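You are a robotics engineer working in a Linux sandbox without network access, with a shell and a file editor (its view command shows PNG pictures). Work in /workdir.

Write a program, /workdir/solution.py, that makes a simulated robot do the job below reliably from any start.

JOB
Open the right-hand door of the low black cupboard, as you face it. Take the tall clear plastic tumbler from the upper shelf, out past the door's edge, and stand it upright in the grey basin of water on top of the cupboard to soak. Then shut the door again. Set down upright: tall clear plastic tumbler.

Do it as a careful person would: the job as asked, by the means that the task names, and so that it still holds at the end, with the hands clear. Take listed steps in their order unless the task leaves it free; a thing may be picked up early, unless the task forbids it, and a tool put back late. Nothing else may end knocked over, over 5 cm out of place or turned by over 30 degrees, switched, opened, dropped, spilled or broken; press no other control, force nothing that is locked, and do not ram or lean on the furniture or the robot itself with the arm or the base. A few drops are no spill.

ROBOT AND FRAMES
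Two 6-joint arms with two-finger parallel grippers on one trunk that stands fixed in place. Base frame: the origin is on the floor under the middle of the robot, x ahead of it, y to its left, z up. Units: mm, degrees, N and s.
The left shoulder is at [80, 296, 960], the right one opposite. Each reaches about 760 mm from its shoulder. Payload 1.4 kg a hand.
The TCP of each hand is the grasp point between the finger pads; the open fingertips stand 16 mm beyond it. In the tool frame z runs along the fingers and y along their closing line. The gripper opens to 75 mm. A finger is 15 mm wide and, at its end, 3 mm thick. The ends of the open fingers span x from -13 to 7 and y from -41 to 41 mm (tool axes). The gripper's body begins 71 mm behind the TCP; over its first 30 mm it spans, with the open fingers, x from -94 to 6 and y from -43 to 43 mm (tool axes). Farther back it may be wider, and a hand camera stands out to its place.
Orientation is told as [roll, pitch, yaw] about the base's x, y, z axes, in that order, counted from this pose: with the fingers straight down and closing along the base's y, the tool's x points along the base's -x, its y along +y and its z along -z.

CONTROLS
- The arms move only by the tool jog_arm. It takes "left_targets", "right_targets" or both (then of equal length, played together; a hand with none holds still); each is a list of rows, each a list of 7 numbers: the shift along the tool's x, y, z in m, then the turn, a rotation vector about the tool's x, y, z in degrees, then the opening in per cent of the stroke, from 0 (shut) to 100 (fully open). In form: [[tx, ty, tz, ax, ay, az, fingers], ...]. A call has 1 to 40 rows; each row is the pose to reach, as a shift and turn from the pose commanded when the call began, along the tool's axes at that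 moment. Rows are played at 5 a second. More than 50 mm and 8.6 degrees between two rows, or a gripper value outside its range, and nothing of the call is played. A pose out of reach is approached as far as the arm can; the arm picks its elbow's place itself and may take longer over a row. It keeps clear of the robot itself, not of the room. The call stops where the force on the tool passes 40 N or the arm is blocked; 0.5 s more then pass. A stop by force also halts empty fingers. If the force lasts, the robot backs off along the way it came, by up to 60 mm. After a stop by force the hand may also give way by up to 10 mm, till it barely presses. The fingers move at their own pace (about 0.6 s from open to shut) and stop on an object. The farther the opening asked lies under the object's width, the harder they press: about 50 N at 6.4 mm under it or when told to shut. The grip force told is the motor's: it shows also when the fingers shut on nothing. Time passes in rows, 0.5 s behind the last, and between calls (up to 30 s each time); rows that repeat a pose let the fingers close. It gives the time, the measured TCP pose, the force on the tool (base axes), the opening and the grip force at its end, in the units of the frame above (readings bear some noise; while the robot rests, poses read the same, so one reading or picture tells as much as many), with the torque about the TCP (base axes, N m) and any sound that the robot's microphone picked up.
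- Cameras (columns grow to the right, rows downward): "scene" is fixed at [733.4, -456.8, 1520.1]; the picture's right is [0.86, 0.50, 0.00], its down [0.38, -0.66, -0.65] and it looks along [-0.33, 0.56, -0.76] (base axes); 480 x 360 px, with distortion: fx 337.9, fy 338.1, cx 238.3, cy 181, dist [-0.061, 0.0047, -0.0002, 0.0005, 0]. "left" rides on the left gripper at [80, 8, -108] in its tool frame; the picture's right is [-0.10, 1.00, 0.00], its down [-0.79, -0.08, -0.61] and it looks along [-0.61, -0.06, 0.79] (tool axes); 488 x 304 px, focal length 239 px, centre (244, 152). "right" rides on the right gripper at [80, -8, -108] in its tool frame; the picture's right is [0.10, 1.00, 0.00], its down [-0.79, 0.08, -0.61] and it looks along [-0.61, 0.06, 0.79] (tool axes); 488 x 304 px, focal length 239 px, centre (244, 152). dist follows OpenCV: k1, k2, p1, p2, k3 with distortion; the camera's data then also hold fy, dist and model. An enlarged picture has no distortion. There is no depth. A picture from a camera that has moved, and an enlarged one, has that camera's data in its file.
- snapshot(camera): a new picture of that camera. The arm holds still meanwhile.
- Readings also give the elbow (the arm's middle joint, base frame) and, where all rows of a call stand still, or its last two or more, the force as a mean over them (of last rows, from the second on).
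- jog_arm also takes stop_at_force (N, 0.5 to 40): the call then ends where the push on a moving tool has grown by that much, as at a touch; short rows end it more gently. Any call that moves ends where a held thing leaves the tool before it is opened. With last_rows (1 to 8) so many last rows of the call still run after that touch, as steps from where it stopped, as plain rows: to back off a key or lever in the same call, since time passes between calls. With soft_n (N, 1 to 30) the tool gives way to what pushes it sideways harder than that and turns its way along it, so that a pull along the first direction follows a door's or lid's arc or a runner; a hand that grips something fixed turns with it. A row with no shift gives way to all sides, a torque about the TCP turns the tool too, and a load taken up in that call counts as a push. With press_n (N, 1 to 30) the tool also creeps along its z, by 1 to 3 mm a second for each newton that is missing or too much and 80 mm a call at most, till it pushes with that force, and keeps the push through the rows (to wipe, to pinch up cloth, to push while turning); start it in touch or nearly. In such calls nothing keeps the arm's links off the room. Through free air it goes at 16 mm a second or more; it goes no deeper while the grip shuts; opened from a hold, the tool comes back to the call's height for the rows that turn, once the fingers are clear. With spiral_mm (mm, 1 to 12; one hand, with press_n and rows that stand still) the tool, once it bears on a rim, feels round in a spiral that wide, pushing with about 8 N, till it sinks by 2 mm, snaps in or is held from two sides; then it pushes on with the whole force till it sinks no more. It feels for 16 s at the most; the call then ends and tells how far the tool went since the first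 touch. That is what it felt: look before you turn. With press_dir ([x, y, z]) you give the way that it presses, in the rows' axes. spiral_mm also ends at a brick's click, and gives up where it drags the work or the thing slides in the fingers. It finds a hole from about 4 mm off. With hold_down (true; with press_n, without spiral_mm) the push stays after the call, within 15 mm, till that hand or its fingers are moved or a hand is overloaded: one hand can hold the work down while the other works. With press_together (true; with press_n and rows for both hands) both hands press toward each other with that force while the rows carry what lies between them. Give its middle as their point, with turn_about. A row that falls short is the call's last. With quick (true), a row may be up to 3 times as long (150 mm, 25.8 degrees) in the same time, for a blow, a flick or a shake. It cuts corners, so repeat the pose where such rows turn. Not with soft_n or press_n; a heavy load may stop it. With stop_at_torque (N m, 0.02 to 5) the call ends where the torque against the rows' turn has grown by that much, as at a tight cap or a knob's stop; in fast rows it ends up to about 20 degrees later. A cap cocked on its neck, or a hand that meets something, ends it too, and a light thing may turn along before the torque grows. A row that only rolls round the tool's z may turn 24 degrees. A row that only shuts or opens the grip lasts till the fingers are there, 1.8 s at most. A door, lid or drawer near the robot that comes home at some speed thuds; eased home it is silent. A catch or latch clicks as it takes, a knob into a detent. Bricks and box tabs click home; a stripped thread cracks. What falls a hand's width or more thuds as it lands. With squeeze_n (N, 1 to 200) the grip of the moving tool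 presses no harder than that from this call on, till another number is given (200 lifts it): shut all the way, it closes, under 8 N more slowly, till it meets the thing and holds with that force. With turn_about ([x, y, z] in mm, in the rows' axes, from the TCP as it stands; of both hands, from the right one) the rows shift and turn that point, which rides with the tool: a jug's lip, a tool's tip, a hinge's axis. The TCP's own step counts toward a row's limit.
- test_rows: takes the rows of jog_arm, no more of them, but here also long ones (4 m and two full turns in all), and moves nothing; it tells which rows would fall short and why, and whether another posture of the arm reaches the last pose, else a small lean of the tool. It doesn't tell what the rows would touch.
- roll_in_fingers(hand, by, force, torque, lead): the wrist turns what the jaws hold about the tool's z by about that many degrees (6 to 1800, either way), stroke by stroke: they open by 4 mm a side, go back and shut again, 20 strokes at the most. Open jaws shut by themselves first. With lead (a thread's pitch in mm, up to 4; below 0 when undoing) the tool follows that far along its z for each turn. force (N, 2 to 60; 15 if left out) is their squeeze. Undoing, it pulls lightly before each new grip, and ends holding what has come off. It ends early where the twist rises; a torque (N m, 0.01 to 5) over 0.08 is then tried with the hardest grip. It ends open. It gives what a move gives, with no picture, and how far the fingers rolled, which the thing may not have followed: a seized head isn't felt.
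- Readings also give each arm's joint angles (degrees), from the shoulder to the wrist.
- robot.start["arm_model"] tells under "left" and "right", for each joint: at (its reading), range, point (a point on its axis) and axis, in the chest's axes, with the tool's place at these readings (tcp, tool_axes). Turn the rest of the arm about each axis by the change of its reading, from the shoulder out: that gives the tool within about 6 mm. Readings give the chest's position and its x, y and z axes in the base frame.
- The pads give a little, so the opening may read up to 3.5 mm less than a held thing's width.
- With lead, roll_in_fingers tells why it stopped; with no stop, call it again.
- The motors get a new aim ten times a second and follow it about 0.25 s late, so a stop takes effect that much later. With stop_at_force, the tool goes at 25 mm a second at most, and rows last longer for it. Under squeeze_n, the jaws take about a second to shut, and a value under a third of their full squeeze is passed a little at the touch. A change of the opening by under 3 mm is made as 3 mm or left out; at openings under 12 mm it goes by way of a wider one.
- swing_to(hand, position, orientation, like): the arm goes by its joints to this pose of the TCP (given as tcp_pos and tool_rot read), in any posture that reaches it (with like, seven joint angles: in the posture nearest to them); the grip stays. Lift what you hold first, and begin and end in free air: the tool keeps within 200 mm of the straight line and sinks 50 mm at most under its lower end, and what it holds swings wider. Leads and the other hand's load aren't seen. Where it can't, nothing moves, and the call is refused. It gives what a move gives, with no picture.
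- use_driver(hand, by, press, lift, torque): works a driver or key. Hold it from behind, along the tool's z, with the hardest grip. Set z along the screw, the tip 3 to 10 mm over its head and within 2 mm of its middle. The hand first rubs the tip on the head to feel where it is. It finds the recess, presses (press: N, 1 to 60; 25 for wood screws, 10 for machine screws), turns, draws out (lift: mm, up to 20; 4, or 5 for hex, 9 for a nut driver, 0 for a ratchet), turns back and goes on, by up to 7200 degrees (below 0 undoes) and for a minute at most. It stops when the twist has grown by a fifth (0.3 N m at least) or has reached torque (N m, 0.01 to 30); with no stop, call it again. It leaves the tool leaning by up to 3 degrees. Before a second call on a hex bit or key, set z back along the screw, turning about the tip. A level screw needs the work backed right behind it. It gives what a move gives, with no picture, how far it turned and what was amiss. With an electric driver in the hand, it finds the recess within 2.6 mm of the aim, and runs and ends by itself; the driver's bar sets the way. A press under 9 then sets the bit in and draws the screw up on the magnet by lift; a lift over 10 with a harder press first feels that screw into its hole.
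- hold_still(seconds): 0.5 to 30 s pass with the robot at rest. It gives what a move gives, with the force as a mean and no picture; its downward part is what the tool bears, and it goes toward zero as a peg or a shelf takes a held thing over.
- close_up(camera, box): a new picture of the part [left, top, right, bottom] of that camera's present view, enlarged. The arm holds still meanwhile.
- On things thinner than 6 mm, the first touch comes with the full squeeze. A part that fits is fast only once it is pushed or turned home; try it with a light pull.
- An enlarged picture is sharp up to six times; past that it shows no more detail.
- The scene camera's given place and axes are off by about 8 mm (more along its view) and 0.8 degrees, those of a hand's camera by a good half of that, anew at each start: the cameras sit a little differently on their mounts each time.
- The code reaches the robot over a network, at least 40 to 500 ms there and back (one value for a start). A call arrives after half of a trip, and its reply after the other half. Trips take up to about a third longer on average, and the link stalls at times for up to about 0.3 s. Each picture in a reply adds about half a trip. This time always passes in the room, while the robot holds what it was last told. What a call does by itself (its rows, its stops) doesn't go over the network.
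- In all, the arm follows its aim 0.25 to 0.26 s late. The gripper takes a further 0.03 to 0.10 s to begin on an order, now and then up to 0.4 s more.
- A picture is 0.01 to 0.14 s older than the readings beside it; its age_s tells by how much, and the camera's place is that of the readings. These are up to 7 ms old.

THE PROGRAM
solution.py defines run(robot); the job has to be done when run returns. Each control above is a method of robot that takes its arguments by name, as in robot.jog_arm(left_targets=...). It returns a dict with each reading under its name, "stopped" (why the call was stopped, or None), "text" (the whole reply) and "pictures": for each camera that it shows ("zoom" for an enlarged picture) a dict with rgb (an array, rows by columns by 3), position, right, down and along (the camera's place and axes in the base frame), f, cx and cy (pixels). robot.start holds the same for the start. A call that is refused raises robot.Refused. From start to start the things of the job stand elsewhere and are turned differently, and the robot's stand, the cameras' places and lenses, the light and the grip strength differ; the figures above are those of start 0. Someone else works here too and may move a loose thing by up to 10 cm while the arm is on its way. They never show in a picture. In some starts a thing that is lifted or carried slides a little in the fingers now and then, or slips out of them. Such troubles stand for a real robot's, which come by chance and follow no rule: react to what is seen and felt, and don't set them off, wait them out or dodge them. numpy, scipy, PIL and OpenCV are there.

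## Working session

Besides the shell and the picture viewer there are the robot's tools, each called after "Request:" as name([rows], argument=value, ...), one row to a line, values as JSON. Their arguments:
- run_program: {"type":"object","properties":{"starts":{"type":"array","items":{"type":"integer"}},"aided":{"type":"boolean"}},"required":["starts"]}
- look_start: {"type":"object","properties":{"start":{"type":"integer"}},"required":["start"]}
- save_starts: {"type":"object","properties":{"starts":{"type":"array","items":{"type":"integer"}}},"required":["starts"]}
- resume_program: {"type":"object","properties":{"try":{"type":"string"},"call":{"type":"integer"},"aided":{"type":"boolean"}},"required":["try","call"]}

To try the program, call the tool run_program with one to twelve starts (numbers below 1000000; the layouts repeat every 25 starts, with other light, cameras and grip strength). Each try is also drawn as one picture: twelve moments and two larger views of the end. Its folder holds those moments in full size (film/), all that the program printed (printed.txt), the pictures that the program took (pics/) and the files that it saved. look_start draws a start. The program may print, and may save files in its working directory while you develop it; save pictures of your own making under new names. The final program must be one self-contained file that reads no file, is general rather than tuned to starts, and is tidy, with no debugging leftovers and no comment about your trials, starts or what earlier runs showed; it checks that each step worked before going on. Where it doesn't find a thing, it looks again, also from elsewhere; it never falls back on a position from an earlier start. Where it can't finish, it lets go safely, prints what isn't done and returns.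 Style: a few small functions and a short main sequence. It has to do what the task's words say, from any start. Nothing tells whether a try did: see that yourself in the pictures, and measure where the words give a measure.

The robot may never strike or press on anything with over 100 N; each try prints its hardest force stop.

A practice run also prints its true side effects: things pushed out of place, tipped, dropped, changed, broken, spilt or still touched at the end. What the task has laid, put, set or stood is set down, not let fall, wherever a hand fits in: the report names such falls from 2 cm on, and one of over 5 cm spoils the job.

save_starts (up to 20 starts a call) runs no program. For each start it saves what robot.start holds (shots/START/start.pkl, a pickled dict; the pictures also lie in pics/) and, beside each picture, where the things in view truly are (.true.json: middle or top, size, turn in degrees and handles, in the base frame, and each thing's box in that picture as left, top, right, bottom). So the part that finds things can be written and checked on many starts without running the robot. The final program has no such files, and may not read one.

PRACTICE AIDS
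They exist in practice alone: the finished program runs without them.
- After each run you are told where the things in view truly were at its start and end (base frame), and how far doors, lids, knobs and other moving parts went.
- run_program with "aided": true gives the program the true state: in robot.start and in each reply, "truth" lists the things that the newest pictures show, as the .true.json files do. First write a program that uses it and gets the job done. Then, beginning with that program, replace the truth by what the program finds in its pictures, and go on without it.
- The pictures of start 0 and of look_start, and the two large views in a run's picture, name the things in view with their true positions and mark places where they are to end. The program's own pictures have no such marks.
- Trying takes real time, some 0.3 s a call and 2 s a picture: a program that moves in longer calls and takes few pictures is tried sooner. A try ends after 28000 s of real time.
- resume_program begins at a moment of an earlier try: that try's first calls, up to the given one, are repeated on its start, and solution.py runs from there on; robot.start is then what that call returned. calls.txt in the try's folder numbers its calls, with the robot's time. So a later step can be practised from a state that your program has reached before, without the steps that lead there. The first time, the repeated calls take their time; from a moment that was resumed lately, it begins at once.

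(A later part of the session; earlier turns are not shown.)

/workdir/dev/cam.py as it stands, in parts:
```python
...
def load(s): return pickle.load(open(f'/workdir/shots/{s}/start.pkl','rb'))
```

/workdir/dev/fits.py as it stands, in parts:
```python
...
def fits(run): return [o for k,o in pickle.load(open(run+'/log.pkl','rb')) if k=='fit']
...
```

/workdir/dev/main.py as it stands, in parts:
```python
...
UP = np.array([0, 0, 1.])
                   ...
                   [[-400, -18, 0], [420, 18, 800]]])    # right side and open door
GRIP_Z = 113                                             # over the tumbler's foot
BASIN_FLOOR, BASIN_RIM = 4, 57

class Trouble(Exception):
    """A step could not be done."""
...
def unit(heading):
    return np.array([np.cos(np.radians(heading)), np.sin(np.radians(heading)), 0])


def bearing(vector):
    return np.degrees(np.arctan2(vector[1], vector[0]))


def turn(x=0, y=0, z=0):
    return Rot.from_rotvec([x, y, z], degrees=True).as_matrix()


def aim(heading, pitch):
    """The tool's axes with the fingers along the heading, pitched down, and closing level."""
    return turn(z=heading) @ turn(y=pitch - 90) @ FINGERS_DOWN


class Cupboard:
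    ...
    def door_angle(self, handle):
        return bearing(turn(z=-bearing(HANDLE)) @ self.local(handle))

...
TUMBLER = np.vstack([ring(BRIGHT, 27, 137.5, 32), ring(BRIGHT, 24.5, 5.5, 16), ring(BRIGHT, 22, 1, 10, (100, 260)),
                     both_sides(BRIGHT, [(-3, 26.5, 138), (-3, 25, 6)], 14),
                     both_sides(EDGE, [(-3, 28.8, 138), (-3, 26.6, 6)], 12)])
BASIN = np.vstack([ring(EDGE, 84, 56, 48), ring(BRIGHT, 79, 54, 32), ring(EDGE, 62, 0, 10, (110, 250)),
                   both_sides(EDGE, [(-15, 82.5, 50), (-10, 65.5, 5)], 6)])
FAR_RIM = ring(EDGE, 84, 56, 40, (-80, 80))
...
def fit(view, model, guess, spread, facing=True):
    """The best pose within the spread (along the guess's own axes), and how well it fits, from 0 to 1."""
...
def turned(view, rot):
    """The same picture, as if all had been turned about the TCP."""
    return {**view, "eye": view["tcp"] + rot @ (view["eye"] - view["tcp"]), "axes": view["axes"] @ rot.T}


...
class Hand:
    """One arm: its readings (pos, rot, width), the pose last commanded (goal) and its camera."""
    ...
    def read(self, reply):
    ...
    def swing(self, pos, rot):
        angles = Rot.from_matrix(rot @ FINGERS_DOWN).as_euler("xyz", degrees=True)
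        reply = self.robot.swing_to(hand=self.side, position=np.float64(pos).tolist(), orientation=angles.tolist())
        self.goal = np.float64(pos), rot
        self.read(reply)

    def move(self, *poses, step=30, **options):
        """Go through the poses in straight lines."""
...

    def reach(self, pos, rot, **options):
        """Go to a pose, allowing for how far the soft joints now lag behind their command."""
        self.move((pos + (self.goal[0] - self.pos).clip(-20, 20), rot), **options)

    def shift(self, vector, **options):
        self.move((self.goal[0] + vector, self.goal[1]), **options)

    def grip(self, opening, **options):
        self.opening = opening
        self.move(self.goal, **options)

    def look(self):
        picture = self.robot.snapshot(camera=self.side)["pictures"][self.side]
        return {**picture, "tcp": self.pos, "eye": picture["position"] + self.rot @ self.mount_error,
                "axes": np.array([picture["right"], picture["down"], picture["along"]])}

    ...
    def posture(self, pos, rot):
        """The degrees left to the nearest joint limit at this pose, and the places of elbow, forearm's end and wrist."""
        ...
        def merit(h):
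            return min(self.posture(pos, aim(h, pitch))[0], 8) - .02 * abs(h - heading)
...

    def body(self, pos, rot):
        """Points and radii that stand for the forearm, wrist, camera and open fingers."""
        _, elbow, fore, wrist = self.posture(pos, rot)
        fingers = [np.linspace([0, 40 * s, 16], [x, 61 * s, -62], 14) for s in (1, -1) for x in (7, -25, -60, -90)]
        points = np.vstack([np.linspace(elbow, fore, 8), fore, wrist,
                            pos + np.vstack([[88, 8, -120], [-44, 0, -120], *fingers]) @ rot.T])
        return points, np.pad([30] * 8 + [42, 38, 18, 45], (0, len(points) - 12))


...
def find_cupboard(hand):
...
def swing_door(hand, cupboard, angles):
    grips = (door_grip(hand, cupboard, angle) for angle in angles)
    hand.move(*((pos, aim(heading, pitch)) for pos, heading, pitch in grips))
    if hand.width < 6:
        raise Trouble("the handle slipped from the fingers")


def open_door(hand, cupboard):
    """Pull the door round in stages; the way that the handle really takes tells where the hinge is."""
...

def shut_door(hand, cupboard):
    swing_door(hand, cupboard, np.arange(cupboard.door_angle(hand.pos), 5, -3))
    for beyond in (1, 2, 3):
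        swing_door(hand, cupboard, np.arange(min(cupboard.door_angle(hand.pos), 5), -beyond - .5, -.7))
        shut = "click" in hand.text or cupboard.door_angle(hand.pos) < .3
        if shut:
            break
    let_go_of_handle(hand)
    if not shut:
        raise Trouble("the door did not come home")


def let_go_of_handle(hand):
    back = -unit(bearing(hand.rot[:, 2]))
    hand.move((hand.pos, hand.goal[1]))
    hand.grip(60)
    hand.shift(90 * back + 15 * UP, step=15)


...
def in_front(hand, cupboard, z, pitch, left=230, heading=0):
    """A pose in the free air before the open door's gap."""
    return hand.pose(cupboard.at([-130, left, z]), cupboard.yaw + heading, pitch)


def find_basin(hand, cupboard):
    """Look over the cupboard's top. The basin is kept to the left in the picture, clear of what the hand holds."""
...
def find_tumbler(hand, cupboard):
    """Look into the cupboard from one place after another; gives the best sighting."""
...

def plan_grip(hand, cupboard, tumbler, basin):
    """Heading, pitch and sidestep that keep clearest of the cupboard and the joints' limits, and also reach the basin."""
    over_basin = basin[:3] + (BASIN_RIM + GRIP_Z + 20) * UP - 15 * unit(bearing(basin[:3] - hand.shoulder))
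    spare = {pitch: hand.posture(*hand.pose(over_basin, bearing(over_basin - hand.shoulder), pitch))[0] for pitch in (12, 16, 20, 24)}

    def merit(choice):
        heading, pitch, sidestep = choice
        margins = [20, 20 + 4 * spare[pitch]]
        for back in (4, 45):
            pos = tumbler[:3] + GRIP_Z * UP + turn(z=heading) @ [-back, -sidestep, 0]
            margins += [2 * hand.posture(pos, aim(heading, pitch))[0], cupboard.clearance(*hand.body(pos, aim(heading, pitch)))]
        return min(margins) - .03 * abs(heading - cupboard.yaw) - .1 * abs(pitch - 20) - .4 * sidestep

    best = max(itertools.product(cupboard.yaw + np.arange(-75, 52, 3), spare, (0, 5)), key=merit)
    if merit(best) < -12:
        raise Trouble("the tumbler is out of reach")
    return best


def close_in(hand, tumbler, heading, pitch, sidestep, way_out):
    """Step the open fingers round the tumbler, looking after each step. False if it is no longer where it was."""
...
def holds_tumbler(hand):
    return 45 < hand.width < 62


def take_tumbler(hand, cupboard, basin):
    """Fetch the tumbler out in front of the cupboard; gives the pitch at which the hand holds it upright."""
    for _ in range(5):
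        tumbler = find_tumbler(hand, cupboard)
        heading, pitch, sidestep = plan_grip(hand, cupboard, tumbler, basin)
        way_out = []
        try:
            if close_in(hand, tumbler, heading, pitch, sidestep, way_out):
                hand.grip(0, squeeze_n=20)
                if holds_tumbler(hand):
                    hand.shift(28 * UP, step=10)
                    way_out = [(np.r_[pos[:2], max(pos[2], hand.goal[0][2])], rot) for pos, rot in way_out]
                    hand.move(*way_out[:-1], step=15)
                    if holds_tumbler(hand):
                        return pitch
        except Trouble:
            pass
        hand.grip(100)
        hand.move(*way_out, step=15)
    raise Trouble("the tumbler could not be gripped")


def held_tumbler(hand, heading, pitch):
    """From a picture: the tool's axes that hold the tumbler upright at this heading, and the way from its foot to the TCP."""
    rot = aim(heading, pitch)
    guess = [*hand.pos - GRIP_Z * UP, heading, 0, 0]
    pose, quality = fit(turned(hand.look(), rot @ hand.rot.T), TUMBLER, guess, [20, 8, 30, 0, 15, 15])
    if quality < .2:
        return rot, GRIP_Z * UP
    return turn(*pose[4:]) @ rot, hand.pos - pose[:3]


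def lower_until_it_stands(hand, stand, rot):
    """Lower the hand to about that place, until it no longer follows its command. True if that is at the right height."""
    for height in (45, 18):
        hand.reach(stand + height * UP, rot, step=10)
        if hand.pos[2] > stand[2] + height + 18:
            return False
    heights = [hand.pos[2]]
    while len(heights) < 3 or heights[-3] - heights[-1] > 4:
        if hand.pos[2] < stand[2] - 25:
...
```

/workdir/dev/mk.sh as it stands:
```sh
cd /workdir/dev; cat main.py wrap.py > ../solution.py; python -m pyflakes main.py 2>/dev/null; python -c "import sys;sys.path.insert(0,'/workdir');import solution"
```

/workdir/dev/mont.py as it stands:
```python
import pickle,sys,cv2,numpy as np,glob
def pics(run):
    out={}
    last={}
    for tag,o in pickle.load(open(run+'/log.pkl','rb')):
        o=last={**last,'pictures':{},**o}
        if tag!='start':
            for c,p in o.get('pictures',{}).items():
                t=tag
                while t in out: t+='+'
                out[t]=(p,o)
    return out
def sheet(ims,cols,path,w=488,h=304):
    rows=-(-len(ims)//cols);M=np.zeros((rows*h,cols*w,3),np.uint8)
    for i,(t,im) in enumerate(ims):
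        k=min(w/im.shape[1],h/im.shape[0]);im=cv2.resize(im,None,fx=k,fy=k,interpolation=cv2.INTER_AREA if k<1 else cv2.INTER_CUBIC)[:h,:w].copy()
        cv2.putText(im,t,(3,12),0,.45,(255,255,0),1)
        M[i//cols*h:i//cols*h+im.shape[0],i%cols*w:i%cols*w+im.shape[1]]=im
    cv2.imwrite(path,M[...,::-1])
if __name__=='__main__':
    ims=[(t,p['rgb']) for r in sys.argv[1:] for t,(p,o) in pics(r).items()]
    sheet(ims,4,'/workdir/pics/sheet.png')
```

View /workdir/runs/013_start9/film.png

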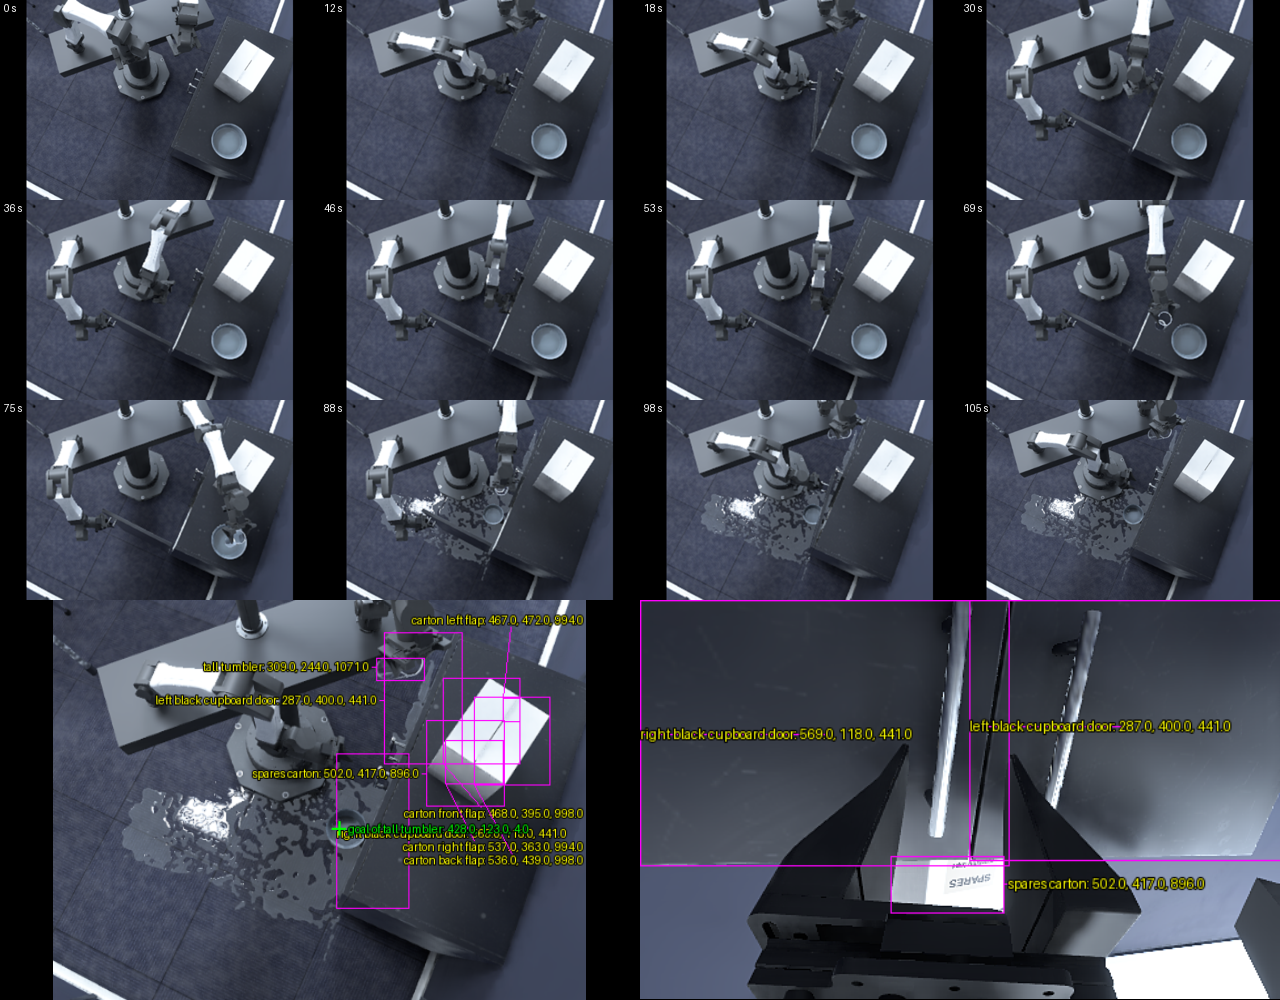

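```bash
cd /workdir/dev; cat fits.py; python fits.py 013_start9 held_tumbler close_in; python - <<'E'
import json,glob
for s in range(40):
    t=json.load(open(f'/workdir/shots/{s}/pics/000_scene.true.json'))
    t=t if isinstance(t,list) else t.get('things',t)
    c=json.load(open(f'/workdir/shots/{s}/pics/000_scene.json'))
    b=[x for x in t if x['name']=='water basin' and 'centre' in x]
    print(s,[round(v) for v in c['position']],b[0].get('box') if b else None, b[0]['centre'] if b else None)
E
```

```text
import sys,pickle,glob,cv2,numpy as np
from main import project
from mont import sheet
def fits(run): return [o for k,o in pickle.load(open(run+'/log.pkl','rb')) if k=='fit']
def draw(f,k=1):
    v=f['view'];im=cv2.resize((255*(v['rgb']/255.)**.8).astype(np.uint8),None,fx=2,fy=2,interpolation=cv2.INTER_CUBIC)
    c,r,a=project(v,f['model'],f['pose'][None],f['facing'])
    for x,y,m in zip(c[0],r[0],f['model']):
        if abs(x)<2000 and abs(y)<2000: cv2.circle(im,(int((x+.5)*2),int((y+.5)*2)),2,[(0,255,0),(255,0,0),(0,200,255)][int(m[6])],-1)
    return im
if __name__=='__main__':
    sel=[a for a in sys.argv[1:] if not a[0].isdigit()];ims=[]
    for pat in [a for a in sys.argv[1:] if a[0].isdigit()]:
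      for r in sorted(glob.glob('/workdir/runs/'+pat)):
        for f in fits(r):
            if not sel or f['who'] in sel: ims.append(('%s #%d %s %s %.2f'%(r.split('start')[-1],f['n'],f['who'],f['name'],f['q']),draw(f)))
    sheet(ims[:28],4,'/workdir/pics/sheet.png')
0 [733, -457, 1520] None None
1 [432, -584, 1435] [302, 122, 352, 158] [646.0, 352.0, 829.0]
2 [543, -495, 1519] [316, 121, 376, 171] [654.0, 239.0, 829.0]
3 [293, -588, 1489] [293, 114, 342, 151] [669.0, 221.0, 829.0]
4 [447, -766, 1775] None None
5 [397, -744, 1279] None None
6 [464, -935, 1670] None None
7 [506, -593, 1445] [312, 127, 370, 172] [628.0, 238.0, 829.0]
8 [97, -655, 1307] [274, 122, 322, 152] [584.0, 351.0, 829.0]
9 [766, -97, 2053] None None
10 [323, -653, 1399] None None
11 [769, -324, 1569] None None
12 [489, -506, 1549] None None
13 [663, -675, 1394] None None
14 [-268, 526, 1812] None None
15 [628, -623, 1415] None None
16 [615, -653, 1768] [317, 126, 376, 176] [610.0, 298.0, 829.0]
17 [205, -994, 1465] None None
18 [460, -692, 1290] [304, 137, 357, 172] [614.0, 298.0, 829.0]
19 [482, -848, 1708] None None
20 [504, -596, 1498] None None
21 [605, -601, 1381] [329, 136, 389, 178] [612.0, 307.0, 829.0]
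22 [343, -868, 1713] None None
23 [541, -509, 1537] [319, 111, 369, 150] [680.0, 370.0, 829.0]
24 [367, -762, 1742] [300, 123, 352, 165] [646.0, 318.0, 829.0]
25 [480, -657, 1401] [328, 125, 379, 162] [731.0, 311.0, 829.0]
26 [701, -592, 1362] [326, 132, 383, 172] [646.0, 352.0, 829.0]
27 [595, -465, 1527] [323, 126, 386, 178] [654.0, 239.0, 829.0]
28 [472, -562, 1523] [301, 119, 353, 160] [669.0, 221.0, 829.0]
29 [150, -629, 1325] None None
30 [54, -773, 1055] None None
31 [659, -574, 1508] None None
32 [774, -595, 1317] [343, 156, 411, 204] [628.0, 238.0, 829.0]
33 [76, -904, 1568] [299, 121, 346, 157] [584.0, 351.0, 829.0]
34 [213, -498, 1539] None None
35 [540, -707, 1309] [326, 140, 384, 180] [696.0, 236.0, 829.0]
36 [766, -487, 1448] [350, 135, 411, 182] [675.0, 417.0, 829.0]
37 [518, -714, 1828] None None
38 [291, -582, 1496] [291, 108, 336, 144] [696.0, 272.0, 829.0]
39 [240, -584, 1422] None None
```

View /workdir/pics/sheet.png

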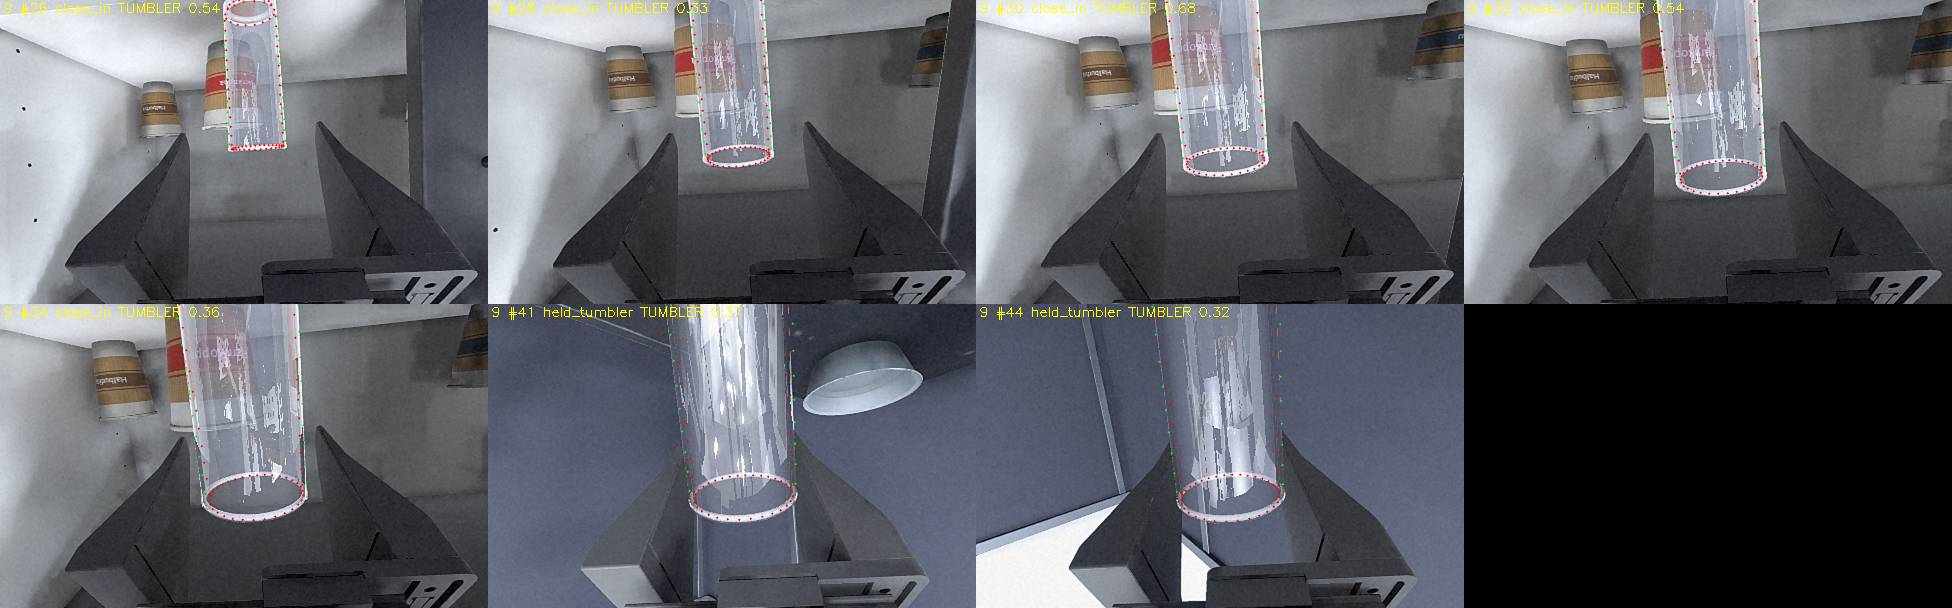

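```bash
cd /workdir/dev; cat > t20.py <<'E'
from main import *
from fits import fits
np.set_printoptions(suppress=True,precision=1,linewidth=200)
def shrink(v,k):
    rgb=cv2.resize(v['rgb'],None,fx=k,fy=k,interpolation=cv2.INTER_AREA)
    return {**v,'rgb':rgb,'f':v['f']*k,'cx':(v['cx']+.5)*k-.5,'cy':(v['cy']+.5)*k-.5}
for f in fits('/workdir/runs/013_start9'):
    if f['name']=='TUMBLER':
        out=[]
        for k in (1,.75,.625,.5):
            p,q=fit(shrink(f['view'],k),f['model'],f['guess'],f['spread'])
            out.append('%.2f %s'%(q,(p-f['pose'])[[0,1,2,4,5]]))
        print(f['who'],*out,sep=' | ')
E
python t20.py
```

```text
find_tumbler | 0.57 [ 0.2 -0.5  0.6  0.4 -0.2] | 0.57 [ 2.8  4.7  2.4  0.9 -0.4] | 0.54 [ 6.8 11.8  3.5  2.  -0.6] | 0.46 [ 4.6  5.9 -6.  -0.4  1. ]
close_in | 0.51 [-0.1  0.5  0.5  0.2  0. ] | 0.56 [-1.3 -0.9  0.2  0.5 -0.3] | 0.61 [-1.2 -0.6  0.4  0.5 -0.4] | 0.51 [ 8.9  7.4 -0.5 -1.1  0.1]
close_in | 0.51 [-1.4 -1.7 -1.6 -0.  -0.1] | 0.75 [-4.  -3.9 -3.4 -0.  -0.2] | 0.63 [ 1.   1.1 -0.5  0.1  0.1] | 0.66 [0.9 1.8 0.6 0.7 0.1]
close_in | 0.66 [ 0.3  0.6 -0.1  0.4  0.1] | 0.14 [ 8.   6.9  5.5 -0.2  0.1] | 0.63 [ 4.3  4.3  2.8  0.3 -0.2] | 0.48 [ 9.9  9.3  5.5  0.2 -0.2]
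close_in | 0.50 [ 0.2 -0.6  0.1 -0.3 -0.5] | 0.66 [ 0.3  0.2  0.1 -0.  -0.6] | 0.69 [ 1.1  1.  -0.5 -0.9 -0.1] | 0.74 [ 0.2  0.9 -0.3  0.1  0. ]
close_in | 0.46 [ 1.   0.4 -0.9 -0.9 -0.5] | 0.57 [-0.8 -0.7 -2.3 -1.1 -0.2] | 0.53 [ 1.4  0.6 -0.8 -1.3 -0.2] | 0.58 [ 1.4  0.6  0.1 -0.8 -0.3]
held_tumbler | 0.42 [ 0.2  0.2 -0.2  0.1 -1.2] | 0.51 [ 3.5  0.6  1.7  0.1 -2.1] | 0.41 [12.5 -2.6  7.1  3.7 -2.3] | 0.47 [17.9 -5.4 12.4  0.8 -6. ]
held_tumbler | 0.32 [ 0.  -0.   0.   0.  -0.1] | 0.47 [-0.3  0.2 -1.1  0.8  0.6] | 0.28 [12.9 -5.1  4.9  2.6  1.6] | 0.40 [17.7 -6.5  9.7  0.6 -0.8]
```

```bash
cd /workdir/dev; cp main.py main_v1.py; python - <<'E'
s=open('main.py').read()
a=s.index('    def reach(self, pos, rot, **options):'); b=s.index('    def shift(')
s=s[:a]+'''    def lag(self):
        """How far the soft joints now stay behind their command."""
        return (self.goal[0] - self.pos).clip(-20, 20)

    def reach(self, pos, rot, **options):
        self.move((pos + self.lag(), rot), **options)

'''+s[b:]
s=s.replace('''    def body(self, pos, rot):''','''    def drawn_in(self, pos, rot):
        """This pose, or one as little short of it as keeps the elbow bent."""
        places = [pos - back * unit(bearing(pos - self.shoulder)) for back in range(0, 60, 2)]
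        return next((place for place in places if self.posture(place, rot)[0] > 3), pos), rot

    def body(self, pos, rot):''')
a=s.index('def plan_grip('); b=s.index('    def merit(choice)')
s=s[:a]+'''def plan_grip(hand, cupboard, tumbler, basin):
    """Heading, pitch and sidestep that keep clearest of the cupboard and the joints' limits, and also reach the basin."""
    over = basin[:3] + (BASIN_RIM + GRIP_Z + 20) * UP
    spare = {pitch: hand.posture(over, aim(bearing(over - hand.shoulder), pitch + 3))[0] for pitch in (12, 16, 20, 24)}

'''+s[b:]
a=s.index('def take_tumbler(')
s=s[:a]+'''def take_tumbler(hand, cupboard, basin):
    """Fetch the tumbler out in front of the cupboard; gives the pitch at which it is held upright, and the way out."""
    for _ in range(5):
        tumbler = find_tumbler(hand, cupboard)
        heading, pitch, sidestep = plan_grip(hand, cupboard, tumbler, basin)
        way_out = []
        try:
            if close_in(hand, tumbler, heading, pitch, sidestep, way_out):
                hand.grip(0, squeeze_n=20)
                if holds_tumbler(hand):
                    hand.shift(LIFT * UP, step=10)
                    way_out = [(np.r_[pos[:2], max(pos[2], hand.goal[0][2])], rot) for pos, rot in [hand.goal] + way_out]
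                    hand.move(*way_out[:-1], step=15)
                    if holds_tumbler(hand):
                        return pitch, way_out
        except Trouble:
            pass
        hand.grip(100)
        hand.move(*way_out, step=15)
    raise Trouble("the tumbler could not be gripped")


def held_tumbler(hand, heading, pitch):
    """From a picture: the tool's axes that hold the tumbler upright at this heading, and the way from its foot to the TCP."""
    rot = aim(heading, pitch)
    guess = [*hand.pos - GRIP_Z * UP, heading, 0, 0]
    pose, quality = fit(turned(hand.look(), rot @ hand.rot.T), TUMBLER, guess, [20, 8, 30, 0, 15, 15])
    if quality < .2:
        return rot, GRIP_Z * UP
    return turn(*pose[4:]) @ rot, hand.pos - pose[:3]


def lower_until_it_stands(hand, stand, rot):
    """Lower the hand towards that place until it no longer follows its command. True if that is at the right height."""
    spot, heights = stand + hand.lag(), []
    for z in np.arange(hand.pos[2] - 20, stand[2] - 45, -5):
        hand.move(hand.drawn_in(np.r_[spot[:2], z], rot))
        heights.append(hand.pos[2])
        if len(heights) > 3 and heights[-4] - heights[-1] < 5:
            hand.shift(10 * UP)
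            return abs(heights[-1] - stand[2]) < 25
    return False


def stand_in_basin(hand, cupboard, pitch):
    hand.move(*(in_front(hand, cupboard, z, pitch) for z in (620, 750, 880, 1000)))
    for _ in range(3):
        basin = find_basin(hand, cupboard)
        floor, level = basin[:3] + BASIN_FLOOR * UP, turn(*-basin[4:])
        heading = bearing(hand.pose(floor + GRIP_Z * UP, cupboard.yaw, pitch)[1][:, 2])
        rot, stem = held_tumbler(hand, heading, pitch)
        over = floor + stem + (BASIN_RIM + 35) * UP
        before = hand.pose(over + 10 * UP - 150 * unit(cupboard.yaw), heading, pitch)
        hand.move(before)
        hand.move(hand.drawn_in(over + hand.lag(), level @ rot))
        hover = hand.goal
        rot, stem = held_tumbler(hand, heading, pitch)
        if lower_until_it_stands(hand, floor + stem, level @ rot):
            pose, quality = fit(hand.look(), FAR_RIM, [*hand.pos - stem - BASIN_FLOOR * UP, heading, *basin[4:]], [40, 40, 8, 0, 3, 3])
            if quality > .25:
                hand.grip(100)
                hand.shift(-70 * unit(heading) + 10 * UP, step=12)
                hand.move(before)
                return basin
        hand.move(hover, step=15)
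        hand.move(before)
    raise Trouble("the tumbler could not be set into the basin")


def check_standing(hand, cupboard, basin):
    hand.move(hand.pose(basin[:3] + 190 * UP - 200 * unit(cupboard.yaw - 15), cupboard.yaw - 15, 48))
    view = hand.look()
    basin, _ = fit(view, BASIN, basin, [30, 30, 15, 0, 5, 5])
    _, quality = fit(view, TUMBLER, basin + [0, 0, BASIN_FLOOR, 0, 0, 0], [38, 38, 8, 0, 3, 3])
    if quality < .2:
        raise Trouble("the tumbler was not seen standing in the basin")


def put_back(hand, cupboard, pitch, way_out):
    hand.move(*(in_front(hand, cupboard, z, pitch) for z in (1000, 880, 750, 620)), *way_out[-2::-1], step=15)
    hand.shift(-LIFT * UP, step=5)
    hand.grip(100)
    hand.move(*way_out, *(in_front(hand, cupboard, z, 42) for z in (740, 860, 1000)), step=15)


def soak_tumbler(hand, cupboard):
    basin = find_basin(hand, cupboard)
    hand.move(*(in_front(hand, cupboard, z, 42) for z in (980, 860, 740)))
    pitch, way_out = take_tumbler(hand, cupboard, basin)
    try:
        basin = stand_in_basin(hand, cupboard, pitch)
    except Trouble:
        if holds_tumbler(hand):
            put_back(hand, cupboard, pitch, way_out)
        raise
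    check_standing(hand, cupboard, basin)


def run(robot):
    left, right = Hand(robot, "left"), Hand(robot, "right")
    park = np.array([330, 250, 1120.]), aim(10, 58)
    left.swing(*park)
    cupboard = find_cupboard(right)
    open_door(right, cupboard)
    try:
        soak_tumbler(left, cupboard)
    except Trouble as why:
        print("Not done:", why)
    left.move(*(in_front(left, cupboard, z, 42) for z in np.arange(1000, left.pos[2], -120)[::-1]), park)
    shut_door(right, cupboard)
'''
s=s.replace('''GRIP_Z = 113                                             # over the tumbler's foot
''','''GRIP_Z, LIFT = 113, 28                                   # over the tumbler's foot; off the shelf
''')
a=s.index('def shut_door('); b=s.index('def let_go_of_handle')
s=s[:a]+'''def shut_door(hand, cupboard):
    """Swing the door nearly shut, then ease it home until the catch clicks."""
    swing_door(hand, cupboard, np.arange(cupboard.door_angle(hand.pos), 3, -3))
    for angle in np.arange(2, -3, -.5):
        swing_door(hand, cupboard, [angle])
        if "click" in hand.text:
            swing_door(hand, cupboard, [angle - .5])
            break
    ajar = cupboard.door_angle(hand.pos)
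    let_go_of_handle(hand)
    if ajar > 1:
        raise Trouble("the door did not come home")


'''+s[b:]
open('main.py','w').write(s)
E
sh mk.sh
```

```text
(no output)
```

Request:
run_program(starts=[9,7,16,6], aided=true)

```text
start 9: the program ran to its end; ended at 149 s after 101 calls; force stops 0; side effects: none; picture: runs/014_start9/film.png
truly, at the start (base frame, mm): right black cupboard door middle [569.0, 118.0, 441.0], turned to 0.0 degrees (shut 0.0, open 108.0); water basin top [780.0, 234.0, 804.0], turned 21.0 degrees; carton front flap middle [468.0, 395.0, 998.0], turned to -0.0 degrees (shut 0.0, open 200.0); carton right flap middle [537.0, 363.0, 994.0], turned to -0.0 degrees (shut 0.0, open 200.0); carton left flap middle [467.0, 472.0, 994.0], turned to -0.0 degrees (shut 0.0, open 200.0); spares carton middle [502.0, 417.0, 896.0], turned -57.0 degrees; carton back flap middle [536.0, 439.0, 998.0], turned to -0.0 degrees (shut 0.0, open 200.0)
truly, at the end (base frame, mm): right black cupboard door middle [569.0, 118.0, 441.0], turned to 0.0 degrees (shut 0.0, open 108.0); tall tumbler middle [783.0, 234.0, 874.0], turned -64.0 degrees; water basin top [780.0, 234.0, 804.0], turned 21.0 degrees; carton front flap middle [468.0, 395.0, 998.0], turned to -0.0 degrees (shut 0.0, open 200.0); carton right flap middle [537.0, 363.0, 994.0], turned to -0.0 degrees (shut 0.0, open 200.0); carton left flap middle [467.0, 472.0, 994.0], turned to -0.0 degrees (shut 0.0, open 200.0); carton back flap middle [536.0, 439.0, 998.0], turned to -0.0 degrees (shut 0.0, open 200.0); spares carton middle [502.0, 417.0, 896.0], turned -57.0 degrees; left black cupboard door middle [287.0, 400.0, 441.0], turned to 0.0 degrees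 (shut 0.0, open 108.0); water basin middle [780.0, 234.0, 829.0], turned 21.0 degrees
truly, parts that move: right black cupboard door turns from 0 (shut) to 108 (open) degrees: 0 at the start, 0 to 87.6 on the way, 0 at the end; carton front flap turns from 0 (shut) to 200 (open) degrees: -0 at the start, -0 to -0 on the way, -0 at the end; carton right flap turns from 0 (shut) to 200 (open) degrees: -0 at the start, -0 to -0 on the way, -0 at the end; carton left flap turns from 0 (shut) to 200 (open) degrees: -0 at the start, -0 to -0 on the way, -0 at the end; carton back flap turns from 0 (shut) to 200 (open) degrees: -0 at the start, -0 to -0 on the way, -0 at the end; left black cupboard door turns from 0 (shut) to 108 (open) degrees: 0 at the start, 0 to 0 on the way, 0 at the end

start 7: the program ran to its end; ended at 125 s after 81 calls; force stops 0; side effects: none; picture: runs/014_start7/film.png
truly, at the start (base frame, mm): right black cupboard door middle [499.0, 189.0, 441.0], turned to 0.0 degrees (shut 0.0, open 108.0); water basin top [628.0, 238.0, 804.0], turned -126.0 degrees; carton front flap middle [397.0, 466.0, 998.0], turned to -0.0 degrees (shut 0.0, open 200.0); carton right flap middle [467.0, 434.0, 994.0], turned to -0.0 degrees (shut 0.0, open 200.0); spares carton middle [431.0, 488.0, 896.0], turned -57.0 degrees; carton back flap middle [465.0, 510.0, 998.0], turned to -0.0 degrees (shut 0.0, open 200.0); water basin middle [628.0, 238.0, 829.0], turned -126.0 degrees
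truly, at the end (base frame, mm): right black cupboard door middle [498.0, 189.0, 441.0], turned to 0.0 degrees (shut 0.0, open 108.0); tall tumbler middle [631.0, 237.0, 874.0], turned -81.0 degrees; water basin top [628.0, 238.0, 804.0], turned -126.0 degrees; carton front flap middle [397.0, 466.0, 998.0], turned to -0.0 degrees (shut 0.0, open 200.0); carton right flap middle [467.0, 434.0, 994.0], turned to -0.0 degrees (shut 0.0, open 200.0); carton back flap middle [465.0, 510.0, 998.0], turned to -0.0 degrees (shut 0.0, open 200.0); water basin middle [628.0, 238.0, 829.0], turned -126.0 degrees; spares carton middle [431.0, 488.0, 896.0], turned -57.0 degrees; left black cupboard door middle [217.0, 470.0, 441.0], turned to -0.0 degrees (shut 0.0, open 108.0)
truly, parts that move: right black cupboard door turns from 0 (shut) to 108 (open) degrees: 0 at the start, 0 to 88.5 on the way, 0 at the end; carton front flap turns from 0 (shut) to 200 (open) degrees: -0 at the start, -0 to -0 on the way, -0 at the end; carton right flap turns from 0 (shut) to 200 (open) degrees: -0 at the start, -0 to -0 on the way, -0 at the end; carton back flap turns from 0 (shut) to 200 (open) degrees: -0 at the start, -0 to -0 on the way, -0 at the end; left black cupboard door turns from 0 (shut) to 108 (open) degrees: 0 at the start, 0 to 0 on the way, -0 at the end

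start 16: the program ran to its end; ended at 106 s after 80 calls; force stops 0; side effects: none; picture: runs/014_start16/film.png
truly, at the start (base frame, mm): right black cupboard door middle [499.0, 259.0, 441.0], turned to 0.0 degrees (shut 0.0, open 108.0); water basin top [610.0, 298.0, 804.0], turned -4.0 degrees; carton front flap middle [397.0, 537.0, 998.0], turned to -0.0 degrees (shut 0.0, open 200.0); carton right flap middle [467.0, 504.0, 994.0], turned to -0.0 degrees (shut 0.0, open 200.0); spares carton middle [431.0, 559.0, 896.0], turned -57.0 degrees; carton back flap middle [465.0, 581.0, 998.0], turned to -0.0 degrees (shut 0.0, open 200.0); water basin middle [610.0, 298.0, 829.0], turned -4.0 degrees
truly, at the end (base frame, mm): right black cupboard door middle [499.0, 259.0, 441.0], turned to 0.0 degrees (shut 0.0, open 108.0); tall tumbler middle [611.0, 293.0, 874.0], turned -54.0 degrees; water basin top [610.0, 298.0, 804.0], turned -4.0 degrees; carton right flap middle [467.0, 504.0, 994.0], turned to -0.0 degrees (shut 0.0, open 200.0); carton front flap middle [397.0, 537.0, 998.0], turned to -0.0 degrees (shut 0.0, open 200.0); water basin middle [610.0, 298.0, 829.0], turned -4.0 degrees; carton back flap middle [465.0, 581.0, 998.0], turned to -0.0 degrees (shut 0.0, open 200.0); spares carton middle [431.0, 559.0, 896.0], turned -57.0 degrees; left black cupboard door middle [217.0, 541.0, 441.0], turned to 0.0 degrees (shut 0.0, open 108.0)
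truly, parts that move: right black cupboard door turns from 0 (shut) to 108 (open) degrees: 0 at the start, 0 to 88.6 on the way, 0 at the end; carton front flap turns from 0 (shut) to 200 (open) degrees: -0 at the start, -0 to -0 on the way, -0 at the end; carton right flap turns from 0 (shut) to 200 (open) degrees: -0 at the start, -0 to -0 on the way, -0 at the end; carton back flap turns from 0 (shut) to 200 (open) degrees: -0 at the start, -0 to -0 on the way, -0 at the end; left black cupboard door turns from 0 (shut) to 108 (open) degrees: 0 at the start, 0 to 0 on the way, 0 at the end

start 6: the program ran to its end; ended at 106 s after 81 calls; force stops 0; side effects: none; picture: runs/014_start6/film.png
truly, at the start (base frame, mm): right black cupboard door middle [569.0, 118.0, 441.0], turned to 0.0 degrees (shut 0.0, open 108.0); water basin top [787.0, 246.0, 804.0], turned 28.0 degrees; carton front flap middle [468.0, 395.0, 998.0], turned to -0.0 degrees (shut 0.0, open 200.0); carton right flap middle [537.0, 363.0, 994.0], turned to -0.0 degrees (shut 0.0, open 200.0); spares carton middle [502.0, 417.0, 896.0], turned -57.0 degrees; carton back flap middle [536.0, 440.0, 998.0], turned to -0.0 degrees (shut 0.0, open 200.0)
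truly, at the end (base frame, mm): right black cupboard door middle [569.0, 118.0, 441.0], turned to -0.0 degrees (shut 0.0, open 108.0); tall tumbler middle [803.0, 237.0, 874.0], turned -80.0 degrees; water basin top [787.0, 246.0, 804.0], turned 28.0 degrees; carton front flap middle [468.0, 395.0, 998.0], turned to -0.0 degrees (shut 0.0, open 200.0); carton right flap middle [537.0, 363.0, 994.0], turned to -0.0 degrees (shut 0.0, open 200.0); carton back flap middle [536.0, 440.0, 998.0], turned to -0.0 degrees (shut 0.0, open 200.0); spares carton middle [502.0, 417.0, 896.0], turned -57.0 degrees; left black cupboard door middle [287.0, 400.0, 441.0], turned to 0.0 degrees (shut 0.0, open 108.0)
truly, parts that move: right black cupboard door turns from 0 (shut) to 108 (open) degrees: 0 at the start, 0 to 88 on the way, -0 at the end; carton front flap turns from 0 (shut) to 200 (open) degrees: -0 at the start, -0 to -0 on the way, -0 at the end; carton right flap turns from 0 (shut) to 200 (open) degrees: -0 at the start, -0 to -0 on the way, -0 at the end; carton back flap turns from 0 (shut) to 200 (open) degrees: -0 at the start, -0 to -0 on the way, -0 at the end; left black cupboard door turns from 0 (shut) to 108 (open) degrees: 0 at the start, 0 to 0 on the way, 0 at the end
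```

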